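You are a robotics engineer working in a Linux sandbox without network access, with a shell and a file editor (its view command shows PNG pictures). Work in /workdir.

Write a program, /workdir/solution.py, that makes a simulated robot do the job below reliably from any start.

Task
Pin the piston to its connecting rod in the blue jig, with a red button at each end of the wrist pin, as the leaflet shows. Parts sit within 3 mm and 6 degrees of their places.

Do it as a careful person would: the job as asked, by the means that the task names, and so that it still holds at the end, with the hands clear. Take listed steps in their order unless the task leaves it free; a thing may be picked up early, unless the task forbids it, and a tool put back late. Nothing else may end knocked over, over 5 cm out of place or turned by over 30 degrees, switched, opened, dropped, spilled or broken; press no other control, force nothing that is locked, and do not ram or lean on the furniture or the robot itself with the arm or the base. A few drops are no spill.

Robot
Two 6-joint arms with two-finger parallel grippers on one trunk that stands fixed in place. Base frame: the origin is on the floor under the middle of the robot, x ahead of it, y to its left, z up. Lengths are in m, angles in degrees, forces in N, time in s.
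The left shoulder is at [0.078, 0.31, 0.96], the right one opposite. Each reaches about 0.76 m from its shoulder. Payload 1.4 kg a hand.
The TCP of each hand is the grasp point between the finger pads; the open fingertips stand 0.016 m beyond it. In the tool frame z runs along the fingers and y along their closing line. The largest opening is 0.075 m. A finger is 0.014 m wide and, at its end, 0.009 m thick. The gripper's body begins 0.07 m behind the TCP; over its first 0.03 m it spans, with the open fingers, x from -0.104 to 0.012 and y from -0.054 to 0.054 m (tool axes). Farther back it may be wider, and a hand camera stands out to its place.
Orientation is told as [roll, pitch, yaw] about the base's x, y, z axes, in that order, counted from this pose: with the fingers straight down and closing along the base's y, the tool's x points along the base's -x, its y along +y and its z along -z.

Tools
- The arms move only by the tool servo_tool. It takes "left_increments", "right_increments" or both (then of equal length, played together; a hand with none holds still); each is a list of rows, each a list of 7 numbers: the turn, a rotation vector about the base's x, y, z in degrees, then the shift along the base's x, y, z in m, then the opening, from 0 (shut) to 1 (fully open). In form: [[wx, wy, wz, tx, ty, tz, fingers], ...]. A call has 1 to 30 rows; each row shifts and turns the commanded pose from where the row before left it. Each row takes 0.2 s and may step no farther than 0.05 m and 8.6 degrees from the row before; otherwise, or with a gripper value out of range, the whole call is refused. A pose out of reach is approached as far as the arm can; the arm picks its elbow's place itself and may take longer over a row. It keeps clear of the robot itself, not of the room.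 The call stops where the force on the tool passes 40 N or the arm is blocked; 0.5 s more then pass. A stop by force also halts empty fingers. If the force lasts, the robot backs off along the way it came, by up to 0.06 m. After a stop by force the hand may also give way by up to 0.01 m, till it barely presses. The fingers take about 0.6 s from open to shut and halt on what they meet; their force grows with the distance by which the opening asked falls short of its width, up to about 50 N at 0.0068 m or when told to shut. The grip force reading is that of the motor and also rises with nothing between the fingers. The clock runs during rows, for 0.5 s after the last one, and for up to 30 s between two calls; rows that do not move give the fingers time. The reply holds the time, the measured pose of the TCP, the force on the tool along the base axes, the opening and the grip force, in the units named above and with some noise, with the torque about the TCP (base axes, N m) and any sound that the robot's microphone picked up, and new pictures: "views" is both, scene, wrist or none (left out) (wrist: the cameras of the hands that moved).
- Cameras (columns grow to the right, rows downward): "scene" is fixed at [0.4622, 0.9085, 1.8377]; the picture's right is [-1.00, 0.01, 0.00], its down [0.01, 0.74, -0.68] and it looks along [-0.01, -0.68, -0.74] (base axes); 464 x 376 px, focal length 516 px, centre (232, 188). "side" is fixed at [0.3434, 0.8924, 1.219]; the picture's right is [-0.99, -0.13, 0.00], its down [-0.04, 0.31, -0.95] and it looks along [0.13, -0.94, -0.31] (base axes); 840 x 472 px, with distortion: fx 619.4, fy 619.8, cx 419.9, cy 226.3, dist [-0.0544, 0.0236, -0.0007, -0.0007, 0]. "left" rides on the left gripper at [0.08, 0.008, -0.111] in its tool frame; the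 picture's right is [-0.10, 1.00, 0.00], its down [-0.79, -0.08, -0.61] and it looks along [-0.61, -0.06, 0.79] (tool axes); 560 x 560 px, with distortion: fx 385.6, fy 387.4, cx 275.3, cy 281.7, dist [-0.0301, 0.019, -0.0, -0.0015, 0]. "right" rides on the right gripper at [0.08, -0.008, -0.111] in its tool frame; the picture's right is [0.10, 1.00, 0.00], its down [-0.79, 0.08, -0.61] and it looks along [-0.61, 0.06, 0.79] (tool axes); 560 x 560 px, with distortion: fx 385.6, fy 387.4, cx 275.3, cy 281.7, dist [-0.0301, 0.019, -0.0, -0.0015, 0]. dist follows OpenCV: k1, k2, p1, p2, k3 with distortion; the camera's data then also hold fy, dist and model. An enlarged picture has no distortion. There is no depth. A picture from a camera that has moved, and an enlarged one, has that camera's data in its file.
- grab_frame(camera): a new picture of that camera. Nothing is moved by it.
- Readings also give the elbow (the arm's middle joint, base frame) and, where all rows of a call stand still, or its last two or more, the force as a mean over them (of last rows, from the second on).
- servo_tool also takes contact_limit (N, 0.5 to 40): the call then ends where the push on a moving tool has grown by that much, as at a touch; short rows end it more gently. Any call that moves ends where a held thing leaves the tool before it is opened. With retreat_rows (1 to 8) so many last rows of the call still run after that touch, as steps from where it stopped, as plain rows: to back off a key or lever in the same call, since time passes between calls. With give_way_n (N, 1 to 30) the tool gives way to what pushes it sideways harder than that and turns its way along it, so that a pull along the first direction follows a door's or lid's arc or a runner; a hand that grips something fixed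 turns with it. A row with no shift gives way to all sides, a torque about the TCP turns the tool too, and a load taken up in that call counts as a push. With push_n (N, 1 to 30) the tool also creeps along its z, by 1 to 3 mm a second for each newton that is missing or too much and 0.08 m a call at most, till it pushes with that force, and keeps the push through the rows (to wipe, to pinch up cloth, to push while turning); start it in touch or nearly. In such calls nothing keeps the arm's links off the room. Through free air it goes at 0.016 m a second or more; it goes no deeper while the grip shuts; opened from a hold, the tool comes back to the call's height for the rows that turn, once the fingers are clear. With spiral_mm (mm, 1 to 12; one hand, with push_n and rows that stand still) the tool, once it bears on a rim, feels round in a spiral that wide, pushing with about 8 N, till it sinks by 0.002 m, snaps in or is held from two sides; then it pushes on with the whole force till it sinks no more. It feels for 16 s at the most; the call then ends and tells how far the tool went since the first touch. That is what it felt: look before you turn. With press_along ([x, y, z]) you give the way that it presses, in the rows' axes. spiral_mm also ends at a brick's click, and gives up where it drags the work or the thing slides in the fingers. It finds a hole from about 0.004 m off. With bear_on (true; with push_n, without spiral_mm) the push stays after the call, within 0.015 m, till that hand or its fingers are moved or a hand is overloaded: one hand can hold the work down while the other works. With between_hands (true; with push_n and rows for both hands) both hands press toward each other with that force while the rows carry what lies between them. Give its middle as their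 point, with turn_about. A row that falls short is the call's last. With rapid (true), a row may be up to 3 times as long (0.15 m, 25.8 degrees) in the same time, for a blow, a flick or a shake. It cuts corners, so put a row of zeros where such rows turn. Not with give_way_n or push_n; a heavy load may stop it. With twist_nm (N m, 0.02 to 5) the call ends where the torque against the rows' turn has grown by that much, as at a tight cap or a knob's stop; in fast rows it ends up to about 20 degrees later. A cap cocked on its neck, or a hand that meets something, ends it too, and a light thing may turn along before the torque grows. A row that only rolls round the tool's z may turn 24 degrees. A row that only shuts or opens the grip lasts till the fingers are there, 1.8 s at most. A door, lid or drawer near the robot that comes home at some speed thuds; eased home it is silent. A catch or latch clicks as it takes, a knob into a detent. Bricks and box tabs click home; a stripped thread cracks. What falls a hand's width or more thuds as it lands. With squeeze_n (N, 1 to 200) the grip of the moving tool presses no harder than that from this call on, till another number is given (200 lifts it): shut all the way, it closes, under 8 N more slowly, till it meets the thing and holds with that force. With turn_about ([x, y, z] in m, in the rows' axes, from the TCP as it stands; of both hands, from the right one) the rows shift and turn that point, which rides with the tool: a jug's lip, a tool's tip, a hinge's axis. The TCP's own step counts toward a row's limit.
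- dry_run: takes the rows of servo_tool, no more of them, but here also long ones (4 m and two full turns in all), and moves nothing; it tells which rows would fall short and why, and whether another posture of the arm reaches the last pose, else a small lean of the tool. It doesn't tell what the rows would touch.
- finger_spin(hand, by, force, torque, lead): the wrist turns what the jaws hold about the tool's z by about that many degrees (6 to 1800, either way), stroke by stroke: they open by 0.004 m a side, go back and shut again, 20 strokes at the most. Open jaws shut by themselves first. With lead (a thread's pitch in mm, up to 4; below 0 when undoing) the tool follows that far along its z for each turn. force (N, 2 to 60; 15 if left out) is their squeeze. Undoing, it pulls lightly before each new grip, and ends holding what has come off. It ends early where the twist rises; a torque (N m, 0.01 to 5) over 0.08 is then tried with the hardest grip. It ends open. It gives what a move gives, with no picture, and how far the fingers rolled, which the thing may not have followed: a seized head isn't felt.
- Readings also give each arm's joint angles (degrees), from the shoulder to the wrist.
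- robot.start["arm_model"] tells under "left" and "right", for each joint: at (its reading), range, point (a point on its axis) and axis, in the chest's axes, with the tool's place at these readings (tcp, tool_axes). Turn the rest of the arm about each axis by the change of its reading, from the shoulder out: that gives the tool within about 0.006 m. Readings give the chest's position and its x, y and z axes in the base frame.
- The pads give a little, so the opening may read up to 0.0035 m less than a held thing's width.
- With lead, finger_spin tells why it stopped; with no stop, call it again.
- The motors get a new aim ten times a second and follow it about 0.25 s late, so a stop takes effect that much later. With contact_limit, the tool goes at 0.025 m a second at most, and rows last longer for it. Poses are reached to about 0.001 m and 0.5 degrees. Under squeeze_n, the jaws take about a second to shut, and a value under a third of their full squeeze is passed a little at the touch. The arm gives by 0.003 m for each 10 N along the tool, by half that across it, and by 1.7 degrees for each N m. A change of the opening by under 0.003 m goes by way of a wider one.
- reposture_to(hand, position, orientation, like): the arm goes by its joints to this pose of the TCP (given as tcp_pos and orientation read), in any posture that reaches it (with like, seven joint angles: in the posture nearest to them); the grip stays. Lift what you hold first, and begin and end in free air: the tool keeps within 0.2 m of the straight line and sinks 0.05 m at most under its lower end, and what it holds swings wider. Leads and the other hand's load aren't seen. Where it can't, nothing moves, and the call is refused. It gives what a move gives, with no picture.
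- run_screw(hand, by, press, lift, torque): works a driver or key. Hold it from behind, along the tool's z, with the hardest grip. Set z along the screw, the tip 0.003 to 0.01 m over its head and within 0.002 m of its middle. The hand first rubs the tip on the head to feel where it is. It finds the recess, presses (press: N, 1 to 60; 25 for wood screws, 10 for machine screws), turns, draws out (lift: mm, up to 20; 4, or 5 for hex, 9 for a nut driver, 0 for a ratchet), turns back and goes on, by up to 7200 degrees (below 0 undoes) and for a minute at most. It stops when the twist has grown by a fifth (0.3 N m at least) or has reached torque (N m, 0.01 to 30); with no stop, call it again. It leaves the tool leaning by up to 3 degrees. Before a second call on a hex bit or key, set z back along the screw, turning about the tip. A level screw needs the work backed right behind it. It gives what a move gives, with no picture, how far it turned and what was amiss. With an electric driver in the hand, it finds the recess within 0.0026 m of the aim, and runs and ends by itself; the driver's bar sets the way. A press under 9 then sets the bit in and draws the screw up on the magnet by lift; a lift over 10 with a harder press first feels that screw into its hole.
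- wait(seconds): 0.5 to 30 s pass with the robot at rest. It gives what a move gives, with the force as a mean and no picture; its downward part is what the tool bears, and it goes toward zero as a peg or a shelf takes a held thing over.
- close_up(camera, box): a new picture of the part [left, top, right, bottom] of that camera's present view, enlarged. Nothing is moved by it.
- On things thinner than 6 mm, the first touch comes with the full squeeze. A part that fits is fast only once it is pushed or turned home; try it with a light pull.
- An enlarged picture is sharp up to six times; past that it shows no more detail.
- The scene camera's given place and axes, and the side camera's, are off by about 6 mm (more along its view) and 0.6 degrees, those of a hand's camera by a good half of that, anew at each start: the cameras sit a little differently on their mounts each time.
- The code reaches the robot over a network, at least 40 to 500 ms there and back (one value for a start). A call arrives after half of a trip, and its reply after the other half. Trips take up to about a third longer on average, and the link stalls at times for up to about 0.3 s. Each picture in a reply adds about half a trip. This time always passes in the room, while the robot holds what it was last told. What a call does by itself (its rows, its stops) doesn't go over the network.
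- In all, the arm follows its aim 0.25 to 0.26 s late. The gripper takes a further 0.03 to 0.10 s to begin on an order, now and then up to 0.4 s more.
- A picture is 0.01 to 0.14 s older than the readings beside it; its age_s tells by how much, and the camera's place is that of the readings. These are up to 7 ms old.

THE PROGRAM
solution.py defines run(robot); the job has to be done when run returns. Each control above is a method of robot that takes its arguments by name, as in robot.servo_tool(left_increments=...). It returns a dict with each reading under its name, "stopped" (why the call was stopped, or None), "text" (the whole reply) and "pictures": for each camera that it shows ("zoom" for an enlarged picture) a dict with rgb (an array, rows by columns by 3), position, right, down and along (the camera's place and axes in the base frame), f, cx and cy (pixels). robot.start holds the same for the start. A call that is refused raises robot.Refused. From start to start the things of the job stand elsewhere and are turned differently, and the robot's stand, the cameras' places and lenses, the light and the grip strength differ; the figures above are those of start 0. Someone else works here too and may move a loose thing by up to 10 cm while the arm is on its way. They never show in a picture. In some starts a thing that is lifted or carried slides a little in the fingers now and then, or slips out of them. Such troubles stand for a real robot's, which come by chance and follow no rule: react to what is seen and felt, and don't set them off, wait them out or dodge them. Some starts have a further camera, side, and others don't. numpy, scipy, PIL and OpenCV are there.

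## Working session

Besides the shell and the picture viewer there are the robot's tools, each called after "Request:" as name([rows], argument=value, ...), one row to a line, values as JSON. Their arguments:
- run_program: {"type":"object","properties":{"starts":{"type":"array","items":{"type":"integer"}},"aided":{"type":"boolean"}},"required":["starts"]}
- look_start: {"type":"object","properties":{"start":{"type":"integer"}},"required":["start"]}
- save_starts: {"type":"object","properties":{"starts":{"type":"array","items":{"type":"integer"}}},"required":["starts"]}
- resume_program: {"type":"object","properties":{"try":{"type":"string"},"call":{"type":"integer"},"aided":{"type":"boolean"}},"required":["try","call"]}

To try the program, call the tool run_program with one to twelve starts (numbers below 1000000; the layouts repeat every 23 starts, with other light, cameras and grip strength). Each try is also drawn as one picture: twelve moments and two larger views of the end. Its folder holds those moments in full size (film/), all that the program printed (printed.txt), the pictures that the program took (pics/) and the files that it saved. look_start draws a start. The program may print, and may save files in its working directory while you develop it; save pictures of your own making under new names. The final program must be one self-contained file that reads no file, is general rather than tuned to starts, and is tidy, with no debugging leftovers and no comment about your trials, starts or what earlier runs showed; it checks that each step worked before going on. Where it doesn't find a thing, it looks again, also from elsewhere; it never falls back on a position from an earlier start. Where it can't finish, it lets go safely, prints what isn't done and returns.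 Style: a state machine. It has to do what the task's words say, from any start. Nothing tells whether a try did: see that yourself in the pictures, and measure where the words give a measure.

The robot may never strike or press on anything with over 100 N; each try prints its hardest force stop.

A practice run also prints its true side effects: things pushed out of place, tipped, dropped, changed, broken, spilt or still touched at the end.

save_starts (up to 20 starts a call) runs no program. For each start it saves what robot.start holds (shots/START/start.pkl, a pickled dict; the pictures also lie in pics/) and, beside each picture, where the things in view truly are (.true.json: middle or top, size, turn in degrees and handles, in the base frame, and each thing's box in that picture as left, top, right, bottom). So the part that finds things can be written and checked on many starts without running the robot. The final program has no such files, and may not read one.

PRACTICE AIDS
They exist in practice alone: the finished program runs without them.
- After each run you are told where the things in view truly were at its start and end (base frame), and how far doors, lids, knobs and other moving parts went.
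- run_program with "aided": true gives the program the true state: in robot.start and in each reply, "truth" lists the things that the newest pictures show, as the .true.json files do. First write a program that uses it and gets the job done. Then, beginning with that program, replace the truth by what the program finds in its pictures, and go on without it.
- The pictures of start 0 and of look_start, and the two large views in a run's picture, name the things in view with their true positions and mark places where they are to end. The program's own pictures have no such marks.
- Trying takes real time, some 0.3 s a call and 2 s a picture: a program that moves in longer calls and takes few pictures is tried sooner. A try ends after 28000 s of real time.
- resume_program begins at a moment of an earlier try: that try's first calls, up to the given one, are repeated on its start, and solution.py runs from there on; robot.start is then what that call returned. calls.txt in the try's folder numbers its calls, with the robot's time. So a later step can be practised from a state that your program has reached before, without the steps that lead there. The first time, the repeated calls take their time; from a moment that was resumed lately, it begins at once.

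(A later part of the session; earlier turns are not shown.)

```bash
cd /workdir && cat src/60_plan.py
```

```text
# ---------------------------------------------------------------- grips and routes

class Grip:
    """The hand's pose in a thing's frame, and the thing's width between the fingers (mm)."""

    def __init__(self, T, width, cost=0.0):
        self.T, self.width, self.cost = T, width, cost
        self.opening = min(round(width + 16), FULL_OPENING)


def pinch(contact, closing, pointing, depth, width, cost):
    """The grip whose fingertips reach depth beyond a point midway between the pads."""
    return Grip(pose((contact + (depth - 16) * pointing) * MM, np.c_[np.cross(closing, pointing), closing, pointing]), width, cost)


def fan(contact, closing, depth, width, slants, cost=0.0):
    """Grips from above, slanted about the closing line, with the hand either way round."""
    return [pinch(np.array(contact), g * closing, turn(closing, a) @ -Z, depth, width, cost + (a / 60) ** 2) for a in slants for g in (1, -1)]


def plug_grips(lowest):
    """Grips on a round part that leave it free below the level lowest."""
    grips = []
    for a in (0, 15, 25, 35, 45, 55, 65, 75, 90):
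        s, c = np.sin(np.radians(a)), np.cos(np.radians(a))
        depth = np.clip(7 * c / max(s, 0.1), 6, 12)
        grips += fan((0, 0, lowest + depth * c + 7 * s), Y, depth, 23.3, [a])
    return grips


def slants(most):
    return np.arange(-most, most + 1, 10)


def encloses(kind, grip):
    """Whether the hand fits round the thing."""
    balls = hand_balls(round(grip.width + 5))
    return (kind.shape.distance(apply(grip.T, balls[:, :3])) > balls[:, 3] - 0.5 * MM).all()


GRIPS = {BUTTON: plug_grips(-1.5), PIN: plug_grips(11),
         PISTON: fan((-9.5, 0, 26), X, 12, 57.4, slants(60)) + fan((2, 0, 43), Y, 7, 38.2, range(-40, 71, 10), 2),
         ROD: fan((90, 0, 2), Y, 8, 24.7, slants(50)) + fan((70, 0, 2), Y, 8, 23, slants(50), 2)
         + fan((149.2, -42, 4.5), X, 7, 49.6, range(0, 61, 10), 3) + fan((149.2, 42, 4.5), X, 7, 49.6, range(0, -61, -10), 3)}
LYING = [(turn(Y, 90), yaws(180, 30), 4)]
PARKING = {BUTTON: [(FLAT, [0], 0), (turn(Y, 15), yaws(360, 45), 2)] + LYING, PIN: [(FLAT, [0], 0)] + LYING,
           PISTON: [(turn(X, roll), yaws(360, 30), roll > 0) for roll in (0, 65, 90, 115)], ROD: [(FLAT, yaws(360, 20), 0)]}
HOVER = 0.05


def nearest(kind, T, goal):
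    """The pose that looks the same as goal and is turned least from T."""
    if len(kind.twins) > 2:
        return pose(goal[:3, 3], swing(T[:3, 2], np.sign(T[:3, 2] @ goal[:3, 2]) * goal[:3, 2]) @ T[:3, :3])
    return max(goal @ kind.twins, key=lambda twin: np.trace(twin.T[:3, :3] @ T[:3, :3]))


def backed(T, distance):
    """A hand's pose drawn back and up."""
    return moved(T, distance * unit(Z - T[:3, 2]))


def overlap(balls, others):
    """The least distance between two sets of balls."""
    return (cdist(balls[:, :3], others[:, :3]) - balls[:, 3:] - others[:, 3]).min()


class Planner:
    """Chooses grips, places to change grip, places to look from and ways between them."""

    def __init__(self, world):
        self.world = world

    def clearance(self, balls, skip=()):
        """How far the balls stay from the table and from what stands on it."""
        points, radii = balls[:, :3], balls[:, 3]
        least = (np.minimum(points[:, 2] - TABLE + 0.002, self.world.ground.distance(points)) - radii).min()
        for thing in self.world.things:
            near = np.linalg.norm(points - apply(thing.T, thing.shape.middle), axis=1) - radii < thing.shape.radius + min(least, 0.04)
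            if near.any() and thing not in skip:
                least = min(least, (thing.distance(points[near]) - radii[near]).min())
        return least

    def bulk(self, arm, q):
        """Balls on the arm and on what it holds."""
        if arm.held is None:
            return arm.balls(q)
        corners = arm.held.shape.corners
        corners = apply(arm.pose_at(q) @ arm.held.value, corners[::1 + len(corners) // 70])
        return np.vstack([np.c_[corners, np.zeros(len(corners))], arm.balls(q)])

    # ------------------------------------------------------------ from grip to grip

    def parking(self, thing):
        """Poses on bare table in which the thing could be put down, with their costs."""
        kind, ground = thing.kind, self.world.ground
        free = ground.bare & ground.open & ~ground.footprints([t for t in self.world.things if t is not thing])
        room = ndimage.distance_transform_edt(np.pad(free, 1))[1:-1, 1:-1] * CELL
        cells, spots = lattice(*REGION, CELL, TABLE), []
        ease = np.minimum(room.ravel() - min(kind.shape.radius, 0.06), 0.06) - 0.1 * abs(cells[:, 0] - 0.42) - 0.03 * abs(cells[:, 1])
        ease[(room.ravel() < min(kind.shape.radius, 0.045) + 0.02) | (cells[:, 0] > 0.66)] = -np.inf
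        while len(spots) < 14 and ease.max() > -np.inf:
            spots.append(cells[ease.argmax()])
            ease[np.linalg.norm(cells - spots[-1], axis=1) < 0.07] = -np.inf
        stops, corners = [], kind.shape.corners[::1 + len(kind.shape.corners) // 60]
        for spot, (rest, turns, cost) in itertools.product(spots, PARKING[kind]):
            for yaw in turns:
                R = turn(Z, yaw) @ rest
                T = pose(spot - R @ kind.shape.middle * [1, 1, 0] + kind.height(R) * Z, R)
                margin = ground.read(room, apply(T, corners)).min()
                if margin > 0.018:
                    stops.append((T, cost + 60 * max(0.05 - margin, 0)))
        return stops

    def cramp(self, arm, thing, T, width, shifts):
        """The cost of having the hand at T and at some shifts from it, for want of room."""
        q, margins = arm.solve(np.array([backed(T, HOVER), backed(T, 0.02)] + [moved(T, shift) for shift in shifts]))
        if margins.min() < 2:
            return np.inf
        least = min(self.clearance(arm.balls(joints, width), [thing]) - spare for joints, spare in zip(q, [0.008, 0.003] + [0] * len(shifts)))
        return np.inf if least < -0.002 else 6 * ramp(least, 0.008, -0.002) ** 2

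    def route(self, thing, goal, entry, shunned=()):
        """The easiest legs (arm, grip, pose taken at, pose left at) that bring a thing to its goal.

        It comes in from the shift entry. If an arm holds it, the first leg keeps that grip."""
        arms, kind, grips = self.world.arms, thing.kind, [grip for grip in GRIPS[thing.kind] if encloses(thing.kind, grip)]
        holder = next((arm for arm in arms if arm.held is thing), None)
        if holder:
            grips.append(Grip(inv(thing.value), holder.width))
        poses, fees = (np.array(column) for column in zip((thing.T, 0), (goal, 0), *self.parking(thing)))
        hands = kind.twins @ np.array([grip.T for grip in grips])[:, None]
        margins = np.array([[arm.solve(T @ hands)[1] for arm in arms] for T in poses])
        slope = (poses[:, None, None, 2] * hands[..., 2]).sum(-1)
        costs = 4 * ramp(margins, 20, 3) ** 2 + np.array([grip.cost for grip in grips])[:, None] + fees[:, None, None, None]
        costs[(margins < 3) | (slope[:, None] > -0.3)] = np.inf
        checked = np.zeros(costs.shape, bool)
        if holder:
            costs[:, :, -1] += np.where(np.array(arms) == holder, 0, np.inf)[:, None]
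            costs[0], checked[0] = np.inf, True
            costs[0, arms.index(holder), -1, 0] = 0
        for arm, T in shunned:
            costs[0, arms.index(arm)] += 4 * (np.abs(thing.T @ hands - T).max((2, 3)) < 0.2)
        best = costs.min(3).reshape(len(poses), -1)
        for _ in range(3000):
            legs = self.cheapest(best, bool(holder))
            visits = [(stop, *divmod(hold, len(grips))) for start, end, hold in legs for stop in (start, end)]
            visits = [(*visit, costs[visit].argmin()) for visit in visits]
            fresh = [visit for visit in visits if not checked[visit]]
            if not fresh:
                return [(arms[a], grips[g], poses[i] @ kind.twins[k], poses[j] @ kind.twins[m])
                        for (i, a, g, k), (j, _, _, m) in zip(visits[::2], visits[1::2])]
            for visit in fresh:
                stop, a, g, k = visit
                width, shifts = (grips[g].width + 10, [entry, 0 * Z]) if stop == 1 else (grips[g].opening, [0 * Z])
                costs[visit] += self.cramp(arms[a], thing, poses[stop] @ hands[g, k], width, shifts)
                checked[visit], best[stop, a * len(grips) + g] = True, costs[stop, a, g].min()
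        raise Setback(f'no way was found to bring the {kind.name} to its place')

    @staticmethod
    def cheapest(costs, held):
        """Legs (from stop, to stop, hold) from stop 0 to stop 1, given the cost of each hold at each stop."""
        reached, history, totals = np.r_[0, np.full(len(costs) - 1, np.inf)], [], []
        for _ in range(5):
            taking = reached[:, None] + costs
            leaving = taking.min(0) + costs + 6
            history.append((taking, leaving))
            reached = leaving.min(1)
            totals.append(reached[1])
            reached[:2] = np.inf
            if min(totals) < reached.min(initial=np.inf) + 6:
                break
        if min(totals) == np.inf:
            raise Setback('no grip that is within reach leads to the jig')
        legs, end = [], 1
        for taking, leaving in history[np.argmin(totals)::-1]:
            hold = leaving[end].argmin()
            legs.insert(0, (taking[:, hold].argmin(), end, hold))
            end = legs[0][0]
        return legs

    # ------------------------------------------------------------ from place to place

    def way(self, arm, goal):
        """Joint positions that lead to goal, and by how much they fall short of the room wanted."""
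        other, ends, options = self.world.other(arm), np.array([arm.q, goal]), [[goal]]
        poses = [arm.pose_at(q) for q in ends]
        tucked = arm.solve(stance(arm, *REST))[0] * [0, 1, 1, 1, 1, 0]
        for rise in (0.03, 0.07, 0.12, 0.18):
            top = max(T[2, 3] for T in poses) + rise - 0.03
            raised, margins = arm.solve(np.array([moved(T, np.clip(top - T[2, 3], rise / 2, 0.16) * Z) for T in poses]))
            first, last = np.where(margins[:, None] > 2, raised, ends)
            options += [[first, last, goal], [first, *(tucked + q * [1, 0, 0, 0, 0, 0] for q in ends), last, goal]]
        blocker, outcomes = self.bulk(other, other.q), []

        def room(q):
            balls = self.bulk(arm, q)
            return min(self.clearance(balls, [arm.held]), overlap(balls, blocker) - 0.035)

        spare = np.array([room(arm.q), max(room(goal), 0)])
        for stations in sorted(options, key=len):
            stations, lack = np.array([arm.q, *stations]), 0.005 * (len(stations) > 3)
            path = np.vstack([np.linspace(a, b, 2 + int(abs(b - a).max() / 0.06))[1:] for a, b in zip(stations, stations[1:])])
            for q in path:
                wanted = min(0.028, *(spare - 0.003 + 0.06 * abs(q - ends).max(1)))
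                lack = max(lack, wanted - room(q))
                if lack > min([0.05] + [o[1] for o in outcomes]):
                    break
            outcomes.append((list(stations[1:]), lack))
            if lack <= 0.001 + 0.004 * (len(stations) > 4):
                break
        return min(outcomes, key=lambda outcome: outcome[1])

    def lookout(self, arm, points, busy=(), shunned=()):
        """Joint positions from which the arm's camera sees the points well, beside the other arm's busy positions."""
        other, focus = self.world.other(arm), points.mean(0)
        blockers = [self.bulk(other, q) for q in busy or [other.q]]
        screens = [Node(pose(), Balls(other.balls(q)[-62:])) for q in busy] + [Node(other.pose_at(q), other.hand.shape) for q in busy]
        screens += [thing for thing in self.world.things if thing is not other.held]
        spots = np.array(list(itertools.product(yaws(360, 15), (22, 32, 44, 58), (0.24, 0.29, 0.36, 0.45))))
        sights = np.array([turn(Z, course) @ turn(Y, dip) @ X for course, dip, _ in spots])
        poses = np.array([tool((0, 0, 0), course, dip - 70) for course, dip, _ in spots])
        eyes = focus - sights * spots[:, 2:]
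        poses[:, :3, 3] = eyes - poses[:, :3, :3] @ arm.camera.value[:3, 3]
        joints, margins = arm.solve(poses)
        costs = 4 * spots[:, 2] + spots[:, 1] / 80 + ramp(margins, 15, 4) + 0.15 * abs(joints - arm.q).max(1) + np.where(margins < 4, np.inf, 0)
        for eye in [apply(other.pose_at(q), other.camera.value[:3, 3]) for q in busy[-1:]] + list(shunned):
            costs += 2.5 * (sights @ unit(focus - eye)) ** 2
        best, choice = np.inf, None
        for i in np.argsort(costs):
            if costs[i] >= best:
                break
            balls = arm.balls(joints[i], FULL_OPENING)
            if self.clearance(balls) > 0.03 and min(overlap(balls, blocker) for blocker in blockers) > 0.09:
                line = np.linspace(eyes[i], focus, 12)[:-2]
                hidden = np.any([screen.hides(points, eyes[i], 0.0) for screen in screens], 0).mean()
                cost = costs[i] + 3 * hidden + 3 * (self.world.ground.distance(line).min() < 0.005)
                if cost < best:
                    best, choice = cost, joints[i]
        return choice
```

```bash
cd /workdir && cat src/70_job.py
```

```text
# ---------------------------------------------------------------- the job

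class Step:
    """One picture of the leaflet. Lengths are in mm, from the part's final place back along its way in."""

    def __init__(self, text, kind, in_piston, height, way, nose, mouth, release, leeway):
        self.text, self.kind, self.in_piston, self.way = text, kind, in_piston, way
        self.height, self.nose, self.mouth, self.release, self.leeway = np.array([height, nose, mouth, release, leeway]) * MM


STEPS = [Step('the first button on the peg', BUTTON, False, 24, Z, 9, 8.9, 0, 2.2),
         Step('the piston over that button', PISTON, False, 64.8, Z, 49.8, 18, 0, 3),
         Step('the rod between the bosses', ROD, True, 0, X, 0, 36.4, 0, 2.2),
         Step('the pin through piston and rod', PIN, True, -0.3, Z, 31.5, 81.6, 42, 21),
         Step('the second button on the pin', BUTTON, True, 40.2, Z, 9, 18.6, 13.5, 2)]
ON_THE_EYE = 0.043  # the depth at which the pin is held up by a rod that is out of line
PATIENCE = 10  # setbacks that are borne in one step


class Job:
    """A state machine: each state is a method that returns the next one."""

    def __init__(self, robot):
        self.world = World(robot)
        self.planner = Planner(self.world)
        self.fitted, self.part, self.stuck_pin, self.arm = [], None, None, self.world.arms[0]
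        self.leg, self.origin, self.shunned, self.lookouts = None, None, [], []
        self.surveys = self.pushes = self.parkings = self.fumbles = 0
        self.setbacks = [0] * (len(STEPS) + 1)

    def run(self, state):
        while state:
            state = self.attempt(state)

    def attempt(self, state):
        try:
            return state()
        except (Setback, self.world.robot.Refused, np.linalg.LinAlgError) as trouble:
            print(f'Setback: {trouble}.')
            self.setbacks[len(self.fitted)] += 1
            if state == self.finish or max(self.setbacks) > PATIENCE + 2:
                return self.report
            return self.give_up if max(self.setbacks) >= PATIENCE else self.recover

    @property
    def step(self):
        return STEPS[len(self.fitted)]

    def place(self, step, depth=0.0):
        """Where the step's part belongs, drawn back by depth."""
        T = jig = self.world.jig.T
        if step.in_piston:
            T = nearest(PISTON, jig, self.fitted[1].T)
        return pose(apply(T, step.height * Z), (jig if step.kind is ROD else T)[:3, :3]) @ pose(depth * step.way)

    def offset(self, step, part):
        """How far the part still has to go, how far its nose is off its way, and its tilt."""
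        goal = self.place(step)
        T = inv(goal) @ nearest(step.kind, goal, part.T)
        nose = apply(T, -step.nose * step.way) + step.nose * step.way
        depth = nose @ step.way
        return depth, nose - depth * step.way, np.degrees(np.linalg.norm(rotvec(T[:3, :3])))

    def inserted(self):
        depth, aside, _ = self.offset(self.step, self.part)
        return depth < self.step.mouth + 0.003 and np.linalg.norm(aside) < 0.01

    def gauge(self, step, part, views):
        """How far a part that was let go in the bore still has to sink."""
        part.value = self.place(step)
        self.world.correct(views)
        self.world.likeliest(part, [self.place(step, depth) for depth in np.arange(0, step.mouth, 0.0015)], views)
        return self.offset(step, part)[0]

    def capped(self, views):
        """Whether a button fills the top of the bore."""
        points = apply(self.place(STEPS[-1]), ring(circle(0.007, 8), STEPS[-1].nose))
        return any(view.sample(view.colour('red'), view.project(points)).mean() > 0.6 for view in views)

    def accept(self):
        self.part.fitted = True
        self.fitted.append(self.part)
        self.parkings, self.pushes, self.shunned, self.lookouts = 0, 0, [], []

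    def route(self, part):
        step = self.step
        entry = self.place(step, step.mouth + 0.012)[:3, 3] - self.place(step, step.release)[:3, 3]
        return self.planner.route(part, self.place(step, step.release), entry, self.shunned)

    # ------------------------------------------------------------ moves and looks

    def take_stance(self, arm, spot):
        q = arm.solve(stance(arm, *spot))[0]
        if abs(arm.q - q).max() > 0.05:
            arm.follow(self.planner.way(arm, q)[0] if self.world.ground else [q], opening=FULL_OPENING)

    def go(self, arm, q, opening=None):
        """Take the arm to a joint position through free air, with the other arm out of the way."""
        other = self.world.other(arm)
        stations, lack = self.planner.way(arm, q)
        if lack > 0.004 and other.held is None:
            self.take_stance(other, REST)
            stations, lack = self.planner.way(arm, q)
        if lack > 0.025:
            raise Setback(f'the {arm.side} arm has no free way')
        arm.follow(stations, 30 if arm.held is None else 22, opening)

    def go_to(self, arm, T, opening=None):
        q, margin = arm.solve(T)
        if margin < 0:
            raise Setback(f'the {arm.side} arm cannot reach its aim')
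        self.go(arm, q, opening)

    def see(self, *views):
        self.world.doubt(self.part)
        if self.part in self.world.look(*views):
            raise Setback(f'the {self.part.kind.name} is not where it was expected')

    def post_lookout(self, busy):
        """Have the other hand's camera watch the place where the part goes in, each time from a new side."""
        step, other = self.step, self.world.other(self.arm)
        mouth = self.place(step, 0.024 if step.kind is ROD else step.mouth - step.nose)
        points = apply(mouth, np.vstack([ring(circle(0.014, 6), z) for z in (0.002, 0.012)]))
        lookout = self.planner.lookout(other, points, busy, self.lookouts[-2:])
        if lookout is not None:
            self.go(other, lookout, FULL_OPENING)
            self.lookouts.append(other.camera.p)
        self.see(*map(self.world.picture, self.world.arms))

    def close_ups(self):
        """Both hands' pictures of the place where the part goes in."""
        step = self.step
        focus, radius = (0.07, 0.13) if step.kind is ROD else (step.mouth - step.nose, 0.085)
        return [self.world.picture(arm, self.place(step, focus)[:3, 3], radius) for arm in self.world.arms]

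    def watch(self):
        self.see(*self.close_ups())
        return self.offset(self.step, self.part)

    def aim(self, depth):
        """The hand's pose that has the part on its way at this depth."""
        return nearest(self.part.kind, self.part.T, self.place(self.step, depth)) @ inv(self.part.value)

    def advance(self, depth, force=0.0):
        """Bring the part to a depth, and press it on with a force if it is held up there."""
        step, part = self.step, self.part
        way = self.place(step)[:3, :3] @ step.way
        self.arm.nudge(self.aim(depth), -force * way, apply(inv(self.arm.hand.T), part.p - step.nose * way))
        return self.watch()

    def line_up(self, depth, tolerance):
        """Hold the part freely on its way at a depth."""
        for _ in range(5):
            self.arm.nudge(self.aim(depth))
            reached, aside, tilt = self.watch()
            if np.linalg.norm(aside + (reached - depth) * (self.step.way == X)) < tolerance and tilt < 1.5:
                break

    def back_off(self, arm, distance=HOVER):
        joints, margins = arm.solve(np.array([backed(arm.hand.T, d * distance) for d in (0.4, 1)]))
        arm.follow(joints[margins > 0] if (margins > 0).any() else [arm.q], 12)

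    def rest_part(self):
        """Leave the part's weight to what lies under it."""
        self.arm.bearing = False
        self.arm.set_fingers(0)

    def let_go(self):
        arm, part = self.arm, self.part
        self.rest_part()
        T = part.T
        arm.set_fingers(min(round(arm.width) + 12, FULL_OPENING))
        arm.held = None
        self.world.set_down(part, T, spread(2, 3))
        self.back_off(arm)

    # ------------------------------------------------------------ states

    def survey(self):
        """Look over the table with both hands' cameras."""
        world, views = self.world, []
        for arm in sorted(world.arms, key=lambda arm: arm is not self.arm):
            self.take_stance(arm, REST)
        for arm in world.arms:
            for spot in SURVEYS[self.surveys % len(SURVEYS)]:
                self.take_stance(arm, spot)
                views.append(world.snapshot(arm))
            self.take_stance(arm, REST)
        self.surveys += 1
        world.take_stock(views)
        complete = sum(thing.kind.weight > 0 for thing in world.things) == len(STEPS)
        return self.choose if complete or self.surveys > 1 else self.survey

    def choose(self):
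        if len(self.fitted) == len(STEPS):
            return self.finish
        parts = [part for part in self.world.all(self.step.kind) if not part.fitted]
        self.part = max(parts, key=lambda part: abs(part.T[2, 2]), default=None)
        if self.part is None:
            raise Setback(f'no {self.step.kind.name} was found')
        return self.fetch

    def fetch(self):
        world, part = self.world, self.part
        arm, grip, planned, _ = self.route(part)[0]
        self.arm = arm
        self.go_to(arm, backed(planned @ grip.T, HOVER), grip.opening)
        for distance in (0.018, 0, 0, 0, 0):
            self.see(world.picture(arm))
            seen = nearest(part.kind, planned, part.T)
            change, miss = gap(planned, seen), gap(arm.hand.T, seen @ grip.T)
            if np.linalg.norm(change[:3]) > 0.02 or np.linalg.norm(change[3:]) > 0.25:
                raise Setback(f'the {part.kind.name} has moved')
            if (abs(miss[:3] @ arm.hand.T[:3, :3]) < np.array([1.5, 2.5, 1.5]) * MM).all():
                break
            arm.nudge(backed(seen @ grip.T, distance))
        arm.set_fingers(0)
        if abs(arm.width + 1.5 - grip.width) > 5:
            self.shunned.append((arm, planned @ grip.T))
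            arm.set_fingers(grip.opening)
            raise Setback(f'the fingers missed the {part.kind.name}')
        self.origin, self.fumbles, self.pushes = arm.hand.T, 0, 0
        world.take(arm, part, seen, grip.T)
        if part.kind is ROD and self.inserted():
            self.post_lookout([arm.q])
            return self.coax if self.stuck_pin else self.centre
        arm.follow([arm.solve(moved(arm.hand.T, d * Z))[0] for d in (0.02, HOVER)], 10)
        return self.carry

    def carry(self):
        self.see(self.world.picture(self.arm))
        legs = self.route(self.part)
        self.leg = legs[0]
        return self.park if len(legs) > 1 else self.present

    def park(self):
        """Put the part down on the table so as to take it anew."""
        arm, part, T = self.arm, self.part, self.leg[3]
        self.go_to(arm, moved(T, HOVER * Z) @ inv(part.value))
        for height in (0.015, 0.002):
            self.see(self.world.picture(arm))
            arm.nudge(moved(nearest(part.kind, part.T, T), height * Z) @ inv(part.value))
        arm.bearing = False
        arm.press(-2 * Z)
        self.let_go()
        self.parkings += 1
        if self.parkings > 4:
            raise Setback(f'the {part.kind.name} has to be put down again and again')
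        self.see(self.world.picture(arm))
        return self.fetch

    def present(self):
        """Bring the part before its place, under the eye of the other arm."""
        arm, part, step = self.arm, self.part, self.step
        twin = inv(self.place(step, step.release)) @ self.leg[3]
        hands = [self.place(step, depth) @ twin @ inv(part.value) for depth in (step.mouth + 0.016, step.release)]
        hands.insert(0, moved(hands[0], 0.025 * Z))
        busy = list(arm.solve(np.array(hands))[0])
        self.go(arm, busy[0])
        self.post_lookout(busy)
        self.watch()
        self.line_up(step.mouth + 0.012, 3 * MM)
        return self.slide if step.kind is ROD else self.enter

    def enter(self):
        """Set the part's nose into its hole."""
        step = self.step
        for force in (1.5, 2, 3, 5):
            self.line_up(step.mouth + 0.005, 1.1 * MM)
            for _ in range(2):
                depth, aside, _ = self.advance(step.mouth - 0.001, force)
                if depth < step.mouth - 0.0028 and np.linalg.norm(aside) < 2.2 * MM:
                    return self.lower
        raise Setback(f'the {step.kind.name} did not find its way in')

    def lower(self):
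        step, force = self.step, 0.0
        depth = self.offset(step, self.part)[0]
        while depth > step.release + (0.003 if step.release else 0.0015):
            last, aim = depth, max(depth - 0.016, step.release)
            depth = self.advance(aim, force + (aim == step.release))[0]
            force += 2 * (last - depth < 0.003)
            if force > 8:
                if step.release and depth < step.mouth - 0.02:
                    break
                raise Setback(f'the {step.kind.name} is stuck')
        self.let_go()
        return self.check

    def slide(self):
        """Bring the rod's eye between the bosses."""
        self.line_up(self.step.mouth + 0.005, 1.1 * MM)
        for depth in (0.026, 0.012):
            self.line_up(depth, 3 * MM)
        return self.centre

    def centre(self):
        """Lay the rod down with its eye in line with the piston's bore."""
        for _ in range(4):
            self.arm.bearing = True
            self.line_up(0, 1.1 * MM)
            self.rest_part()
            depth, aside, _ = self.watch()
            if np.hypot(depth, aside[1]) < 1.2 * MM:
                break
        self.let_go()
        return self.check

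    def coax(self):
        """Move the rod about under the pin that stands on it, till the pin drops through its eye."""
        for shift in np.vstack([(0, 0), circle(1.8, 6), circle(3.4, 9)]) * MM:
            self.arm.nudge(moved(self.aim(0), [*shift, 0]), 0 * Z)
            if self.gauge(STEPS[3], self.stuck_pin, self.close_ups()) < ON_THE_EYE - 0.008:
                break
        self.let_go()
        self.accept()
        self.part, self.stuck_pin = self.stuck_pin, None
        return self.check

    def check(self):
        step, part, views = self.step, self.part, self.close_ups()
        if step.release:
            self.gauge(step, part, views)
        self.world.doubt(part)
        lost = part in self.world.look(*views) and not step.release
        depth, aside, tilt = self.offset(step, part)
        sits = not lost and np.linalg.norm(aside + depth * step.way) < step.leeway and tilt < 5
        if part.kind is PIN and self.pushes > 1 and abs(depth - ON_THE_EYE) < 0.007:
            self.stuck_pin, part.fitted = part, True
            self.fitted.pop().fitted = False
            raise Setback('the pin stands on the rod')
        if step is STEPS[-1] and not self.capped(views):
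            self.world.forget(part)
            raise Setback('no button shows at the top of the bore')
        if step.release and self.pushes < (3 if not sits else step is STEPS[-1]):
            return self.push
        if not sits:
            raise Setback(f'the {part.kind.name} does not sit right')
        self.accept()
        return self.choose

    def push(self):
        """Press the part home with the shut fingertips."""
        arm, step = self.arm, self.step
        self.pushes += 1
        arm.set_fingers(0)
        R = arm.hand.T[:3, :3]
        tip = min(np.array([(6.5, 0, 16), (-9, 0, 16)]) * MM, key=lambda corner: R[2] @ corner)

        def above(height):
            top = self.offset(step, self.part)[0] + step.nose
            return pose(self.place(step, top + height)[:3, 3] - R @ tip, R)

        for height in (0.015, 0.004):
            arm.nudge(above(height))
            self.world.correct(self.close_ups())
        arm.nudge(above(0), -3 * Z, tip)
        arm.press(-(3 + 3 * self.pushes) * Z, tip)
        arm.press((0, 0, 0))
        self.back_off(arm)
        arm.set_fingers(FULL_OPENING / 2)
        return self.check

    def recover(self):
        """Get the hand into free air and see where the work can go on."""
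        arm, part = self.arm, self.part
        if arm.held:
            arm.set_fingers(0)
            if self.stuck_pin or arm.width < 4 and self.inserted():
                self.let_go()
                return self.choose if self.stuck_pin else self.check
            if arm.width < 4:
                arm.held, arm.bearing = None, False
                self.world.forget(part)
        if arm.held:
            arm.bearing, self.fumbles = True, self.fumbles + 1
            if self.inserted():
                arm.nudge(self.aim(self.step.mouth + 0.012), 0 * Z)
            self.back_off(arm, 0.02)
            return self.carry if self.fumbles < 3 else self.put_back
        if self.world.ground and self.planner.clearance(arm.balls(arm.q)) < 0.025:
            self.back_off(arm, 0.035)
        if part in self.world.things and part.missing:
            self.world.forget(part)
        return self.choose if part in self.world.things else self.survey

    def put_back(self):
        """Return the part to where it was taken from, by touch."""
        arm = self.arm
        self.go_to(arm, moved(self.origin, HOVER * Z))
        arm.bearing = False
        arm.nudge(moved(self.origin, 0.01 * Z), -3 * Z)
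        self.let_go()
        self.shunned.append((arm, self.origin))
        self.world.forget(self.part)
        return self.survey if max(self.setbacks) < PATIENCE else self.finish

    def give_up(self):
        if self.arm.held and (self.arm.width < 4 or self.inserted()):
            self.let_go()
        return self.put_back if self.arm.held else self.finish

    def finish(self):
        """Take both hands clear of the work."""
        for arm in sorted(self.world.arms, key=lambda arm: arm is not self.arm):
            self.take_stance(arm, REST)
        return self.report

    def report(self):
        left = [step.text for step in STEPS[len(self.fitted):]]
        print('Not done: ' + '; '.join(left) + '.' if left else 'The piston is pinned to its rod, with a button at each end.')


def run(robot):
    job = Job(robot)
    job.run(job.survey)
```

```bash
cd /workdir && cat src/30_fit.py
```

```text
# ---------------------------------------------------------------- pictures

class Node:
    """A pose told in its parent's frame, and the shape that rides on it."""

    def __init__(self, value, shape=None, parent=None):
        self.value, self.shape, self.parent, self.owner = value, shape, parent, self

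    @property
    def local(self):
        return self.owner.value

    def under(self, parent):
        """A node with another parent that goes on sharing this one's value."""
        twin = copy.copy(self)
        twin.parent = parent
        return twin

    @property
    def T(self):
        return self.local if self.parent is None else self.parent.T @ self.local

    @property
    def p(self):
        return self.T[:3, 3]

    def chain(self):
        return [self] + ([] if self.parent is None else self.parent.chain())

    def step(self, change):
        self.value = moved(self.value, change)

    def towards(self, value):
        return gap(self.value, value)

    def slopes(self, points, directions):
        """How far points that ride on this node go along the directions for each part of a step."""
        axes = np.eye(3) if self.parent is None else self.parent.T[:3, :3]
        return np.hstack([directions @ axes, np.cross(points - self.p, directions) @ axes])

    def frozen(self):
        return Node(self.T, self.shape)

    def distance(self, points):
        return self.shape.distance(apply(inv(self.T), points))

    def hides(self, points, eye, skin=None):
        back = inv(self.T)
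        return self.shape.hides(apply(back, points), apply(back, eye), self.shape.skin if skin is None else skin)


def ramp(x, zero, one):
    return np.clip((x - zero) / (one - zero), 0, 1)


def remembered(method):
    def recall(self, key):
        if (method, key) not in self.memory:
            self.memory[method, key] = method(self, key).astype(np.float16)
        return self.memory[method, key]
    return recall


class View:
    """An undistorted picture, the node of the camera that took it, and the arms that stood in its way."""

    def __init__(self, picture, camera, screens=(), tint=None, zone=(np.zeros(3), np.inf)):
        self.camera, self.screens, self.rgb = camera, list(screens), np.ascontiguousarray(picture['rgb'])
        self.zone = zone  # the ball within which edges are matched
        if tint is not None:
            self.tint = tint
        self.f, self.centre = picture['f'], np.array([picture['cx'], picture['cy']]) - 0.5
        if 'dist' in picture:
            K = np.array([[self.f, 0, self.centre[0]], [0, picture['fy'], self.centre[1]], [0, 0, 1]])
            square = K.copy()
            square[1, 1] = self.f
            self.rgb = cv2.undistort(self.rgb, K, np.array(picture['dist'], float), None, square)
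        self.size = np.array(self.rgb.shape[1::-1])
        self.memory, self.unexplained = {}, np.ones(self.rgb.shape[:2], np.float32)

    def without(self, bodies):
        """The same view with the edges of known bodies muted."""
        twin = copy.copy(self)
        twin.memory, twin.unexplained = {}, self.unexplained.copy()
        for body in bodies:
            outline = Outline(self, body, bodies, 1000)
            for pixel in np.rint(outline.pixels).astype(int).tolist():
                cv2.circle(twin.unexplained, pixel, round(4 * outline.grain), 0, -1)
        return twin

    def project(self, points):
        q = apply(inv(self.camera.T), points)
        return self.centre + self.f * q[..., :2] / np.maximum(q[..., 2:], 1e-3)

    def slopes(self, points, directions):
        """How the points' pixels move along directions of the picture as the points move."""
        C = self.camera.T
        q = apply(inv(C), points)
        depth = np.maximum(q[:, 2:], 1e-3)
        return np.c_[directions, -(directions * q[:, :2] / depth).sum(1)] * self.f / depth @ C[:3, :3].T

    def inside(self, pixels, margin=3):
        return ((pixels >= margin) & (pixels <= self.size - 1 - margin)).all(-1)

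    def sees(self, points, screens=()):
        seen = self.inside(self.project(points))
        for screen in (*self.screens, *screens):
            if seen.any():
                seen[seen] = ~screen.hides(points[seen], self.camera.p)
        return seen

    def smooth(self, scale, rows=slice(None), columns=slice(None)):
        return cv2.GaussianBlur(self.rgb[rows, columns].astype(np.float32), (0, 0), 0.6 * scale)

    def sample(self, image, pixels):
        cells = np.clip(np.rint(pixels), 0, self.size - 1).astype(int)
        return image[cells[..., 1], cells[..., 0]].astype(np.float32)

    def tint(self):
        """The camera's colour cast, read from the grey gripper at the foot of a hand's picture."""
        w, h = self.size
        patch = np.log(self.smooth(2)[-h // 7:, w // 3:2 * w // 3] + 8)
        return np.median(-np.diff(patch).reshape(-1, 2), axis=0)

    @remembered
    def colour(self, name):
        """For each pixel, how well it has the named colour."""
        light = np.log(self.smooth(2) + 8)
        a, b = np.moveaxis(-np.diff(light) - self.tint, 2, 0)
        if name == 'red':
            return ramp(a - np.maximum(b, 0), 0.15, 0.35)
        if name == 'blue':
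            return ramp(a + b, -0.15, -0.3)
        if name == 'grey':
            return ramp(a + b, 0.29, 0.21) * ramp(a + b, -0.3, -0.15) * ramp(abs(a), 0.22, 0.13)
        if name == 'wood':
            return ramp(np.hypot(a - 0.125, b - 0.2), 0.11, 0.07)
        bright = ramp(light[..., 1] - np.median(light[..., 1]), -0.8, -0.5)
        return bright * ramp(a + b, -0.25, -0.1) * ramp(a, 0.3, 0.22) * ramp(b, 0.5, 0.38)

    @remembered
    def edges(self, level):
        """For each of eight directions, how near each cell of level x level pixels is to an edge across it."""
        small = cv2.resize(self.smooth(max(level, 1.5)), None, fx=1 / level, fy=1 / level, interpolation=cv2.INTER_AREA)
        gx, gy = (colour_step(cv2.Sobel(small, -1, *d) / 4, 2 * small) for d in ((1, 0), (0, 1)))
        xx, xy, yy = (gx * gx).sum(2), (gx * gy).sum(2), (gy * gy).sum(2)
        power, facing = xx + yy, np.arctan2(2 * xy, xx - yy)
        strength = power / (power + (0.05 * level ** 0.5) ** 2) * cv2.resize(self.unexplained, power.shape[::-1], interpolation=cv2.INTER_AREA)
        maps = []
        for k in range(8):
            m = (strength * np.maximum(np.cos(facing - k * np.pi / 4), 0) ** 1.5).astype(np.float32)
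            maps.append(cv2.GaussianBlur(m, (0, 0), 0.7) - 0.8 * cv2.GaussianBlur(m, (0, 0), 5))
        return np.array(maps) / 0.5

    def evidence(self, level, pixels, normals):
        maps = self.edges(level)
        k = np.rint(np.arctan2(normals[..., 1], normals[..., 0]) * 8 / np.pi).astype(np.int32) % 8
        u, v = (np.clip((pixels[..., i] + 0.5) / level, 0, maps.shape[2 - i] - 1).astype(np.int32) for i in (0, 1))
        return maps.ravel()[(k * maps.shape[1] + v) * maps.shape[2] + u].astype(np.float32)


def colour_step(difference, total):
    """A change of colour relative to the brightness, with a change of hue counting more than one of shade."""
    step = difference / (total + 50) * 2
    grey = step.mean(-1, keepdims=True)
    return np.concatenate([grey, 1.15 * (step - grey)], -1)


class Outline:
    """Evenly spaced points on those edges of a body that a view can see."""

    def __init__(self, view, body, screens=(), most=300):
        self.view, self.body = view, body
        S, T, eye = body.shape, body.T, view.camera.p
        chosen = S.facing(apply(inv(T), eye))
        ends = view.project(apply(T, np.stack([S.a[chosen], S.b[chosen]])))
        length = np.minimum(np.linalg.norm(ends[1] - ends[0], axis=1), 1500) + 1e-9
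        total = np.cumsum(length)
        spacing = max(3, total[-1] / (6 * most))
        marks = np.arange(spacing / 2, total[-1], spacing)
        k = np.searchsorted(total, marks)
        edge, part = chosen[k], 1 - (total[k] - marks) / length[k]
        local = S.a[edge] + part[:, None] * (S.b - S.a)[edge]
        world = apply(T, local)
        keep = np.flatnonzero(view.inside(view.project(world)) & (np.linalg.norm(world - view.zone[0], axis=1) < view.zone[1]))
        share = len(keep) / max(len(world), 1)
        keep = keep[::1 + len(keep) // (2 * most)]
        keep = keep[~body.hides(world[keep], eye, 0.15 * MM)]
        exposed = len(keep)
        for screen in (*view.screens, *screens):
            if screen is not body:
                keep = keep[~screen.hides(world[keep], eye)]
        self.share = share * len(keep) / max(exposed, 1)
        self.edge, self.part, self.local = edge[keep], part[keep], local[keep]
        self.pixels = view.project(world[keep])
        self.normal = unit((ends[1] - ends[0])[k[keep]])[:, ::-1] * [1, -1]
        self.grain = max(1.0, 0.4 * MM * view.f / np.linalg.norm(apply(T, S.middle) - eye))

    def __len__(self):
        return len(self.local)

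    @property
    def points(self):
        return apply(self.body.T, self.local)

    def search(self, reach):
        """Find the picture's strongest edges within reach (pixels) across each point."""
        scale = 1 if reach <= 6 else 2 if reach <= 18 else 4
        n = int(np.ceil(reach / scale)) + 2
        offsets = np.arange(-n, n + 1) * float(scale)
        line = self.pixels[:, None] + offsets[:, None] * self.normal[:, None]
        along = scale * self.normal[:, None, ::-1] * [1, -1]
        low, high = np.maximum(self.pixels.min(0) - reach - 6 * scale, 0).astype(int), (self.pixels.max(0) + reach + 7 * scale).astype(int)
        patch = self.view.smooth(scale, slice(low[1], high[1]), slice(low[0], high[0]))
        colour = sum(cv2.remap(patch, (line - low + k * along).astype(np.float32), None, cv2.INTER_LINEAR,
                               borderMode=cv2.BORDER_REPLICATE) for k in (-1.5, 0, 1.5)) / 3
        g = np.linalg.norm(colour_step(colour[:, 2:] - colour[:, :-2], colour[:, 2:] + colour[:, :-2]), axis=2)
        left, mid, right = g[:, :-2], g[:, 1:-1], g[:, 2:]
        peak = np.where((mid > left) & (mid >= right) & (mid > 0.025), mid, 0)
        best = np.argsort(-peak, 1)[:, :5]
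        shift = 0.5 * (left - right) / np.minimum(left - 2 * mid + right, -1e-9)
        strength = np.take_along_axis(peak, best, 1)
        self.found = np.take_along_axis(offsets[2:-2] + scale * np.clip(shift, -0.5, 0.5), best, 1)
        self.strength = strength ** 2 / (strength ** 2 + 0.07 ** 2) * np.sqrt(strength / (strength[:, :1] + 1e-9))

    def misfit(self, width):
        """Each point's distance from the edge found for it, and its weight."""
        miss = self.found - ((self.view.project(self.points) - self.pixels) * self.normal).sum(1)[:, None]
        odds = self.strength * np.exp(-0.5 * (miss / width) ** 2)
        total = odds.sum(1)
        return (odds * miss).sum(1) / (total + 1e-9), total / (total + 0.15)

    def agreement(self):
        """The share of the points that lie on an edge of the picture."""
        return float(self.misfit(0.9 * self.grain)[1].mean())


def agreement(outlines, doubt=0.0):
    shares = np.array([o.share for o in outlines])
    return float(shares @ [o.agreement() for o in outlines] / (shares.sum() + doubt)) if outlines else 0.0


# ---------------------------------------------------------------- what is known

class Belief:
    """A set of nodes with their joint covariance, corrected by laying shapes on the edges of pictures."""

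    def __init__(self):
        self.nodes, self.P = [], np.zeros((0, 0))
        self.random = np.random.default_rng(0)

    def rows(self, node):
        i = self.nodes.index(node)
        return slice(6 * i, 6 * i + 6)

    def reset(self, node, cov):
        if node not in self.nodes:
            self.nodes.append(node)
            self.P = np.pad(self.P, (0, 6))
        self.loosen(node, cov, keep=0)

    def loosen(self, node, cov, keep=1.0):
        rows = self.rows(node)
        self.P[rows] *= keep
        self.P[:, rows] *= keep
        self.P[rows, rows] += cov

    def drop(self, node):
        if node in self.nodes:
            self.P = np.delete(np.delete(self.P, self.rows(node), 0), self.rows(node), 1)
            self.nodes.remove(node)

    def save(self):
        return [node.value for node in self.nodes], self.P.copy()

    def extended(self, saved):
        """A saved state together with the nodes that have been added since."""
        values, P = self.save()
        P[:len(saved[1]), :len(saved[1])] = saved[1]
        return saved[0] + values[len(saved[0]):], P

    def restore(self, saved):
        self.P = saved[1].copy()
        for node, value in zip(self.nodes, saved[0]):
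            node.value = value

    def slopes(self, body, observer, points, directions):
        """How far points of a body go along the directions, as seen from the observer, with each unknown."""
        J = np.zeros((len(points), len(self.P)))
        for sign, start in ((1, body), (-1, observer)):
            for node in start.chain():
                if node.owner in self.nodes:
                    J[:, self.rows(node.owner)] += sign * node.slopes(points, directions)
        return J

    def pixel_slopes(self, outline, directions):
        points = outline.points
        return self.slopes(outline.body, outline.view.camera, points, outline.view.slopes(points, directions))

    def shift(self, change):
        for node, step in zip(self.nodes, change.reshape(-1, 6)):
            node.step(step)

    def seed(self, outlines):
        """Try many states within the uncertainty and go to the one whose outlines meet most edges."""
        root = np.linalg.cholesky(self.P)
        thin = [slice(None, None, 1 + len(o) // 90) for o in outlines]
        moves = [np.stack([self.pixel_slopes(o, np.tile(d, (len(o), 1)))[t] @ root for d in np.eye(2)], 1)
                 for o, t in zip(outlines, thin)]
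        stacked = np.concatenate(moves).reshape(-1, len(root))
        _, sizes, modes = np.linalg.svd(stacked, full_matrices=False)
        sizes, modes = sizes[:8] / np.sqrt(len(stacked) / 2), modes[:8]
        if sizes[0] < 1.5 * min(o.grain for o in outlines):
            return
        guesses, width = np.zeros((1, len(modes))), np.full(len(modes), 1.2)
        for count in (4000, 2000, 1000):
            level = int(np.clip(np.ceil((width * sizes).max() / 5), 2, 6))
            trials = guesses[self.random.integers(len(guesses), size=count)] + self.random.normal(0, width, (count, len(modes)))
            score = -0.003 * (trials ** 2).sum(1)
            for o, t, move in zip(outlines, thin, moves):
                pixels = o.pixels[t] + np.einsum('kn,pcn->kpc', trials, move @ modes.T, optimize=True)
                score += o.view.evidence(level, pixels, o.normal[t]).mean(1) / len(outlines)
            guesses, width = trials[np.argsort(-score)[:12]], np.minimum(0.5 * width, 0.8 * level / sizes)
        self.shift(root @ modes.T @ guesses[0])

    def align(self, body, observer, T):
        """Go to the likeliest state in which the observer has the body at T."""
        corners = np.repeat(0.1 * np.eye(3), 3, 0)
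        for _ in range(4):
            J = self.slopes(body, observer, apply(body.T, corners), np.tile(np.eye(3), (3, 1)))
            miss = (apply(observer.T @ T, corners[::3]) - apply(body.T, corners[::3])).ravel()
            self.shift(self.P @ J.T @ np.linalg.solve(J @ self.P @ J.T + (0.5 * MM) ** 2 * np.eye(9), miss))

    def fit(self, views, bodies, screens=(), reaches=(9, 5, 3), prior=None):
        """Correct the state till the bodies' edges lie on those of the views; returns their outlines.

        With prior, a saved state, the present one is only the place to start from."""
        def outlines(most):
            return [o for o in (Outline(view, body, screens, most) for view in views for body in bodies) if len(o) >= 8]

        means, P = prior or self.save()
        H = info = np.linalg.inv(P)
        seen = [] if prior else outlines(150)
        if seen:
            self.seed(seen)
        for reach in reaches:
            seen = outlines(300 if reach == reaches[-1] else 150)
            for o in seen:
                o.search(reach * o.grain)
            slopes = [self.pixel_slopes(o, o.normal) for o in seen]
            for width in np.maximum(reach * np.array([0.45, 0.35, 0.27, 0.2]), 0.8):
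                H, g = info.copy(), info @ np.concatenate([n.towards(m) for n, m in zip(self.nodes, means)])
                for o, J in zip(seen, slopes):
                    miss, weight = o.misfit(width * o.grain)
                    weight = weight / (o.grain ** 2 * (0.3 + 0.5 * width ** 2) * max(1, len(o) / 60))
                    H += J.T @ (J * weight[:, None])
                    g += J.T @ (weight * miss)
                self.shift(np.linalg.solve(H, g))
        self.P = np.linalg.inv(H)
        self.P = (self.P + self.P.T) / 2
        return seen
```

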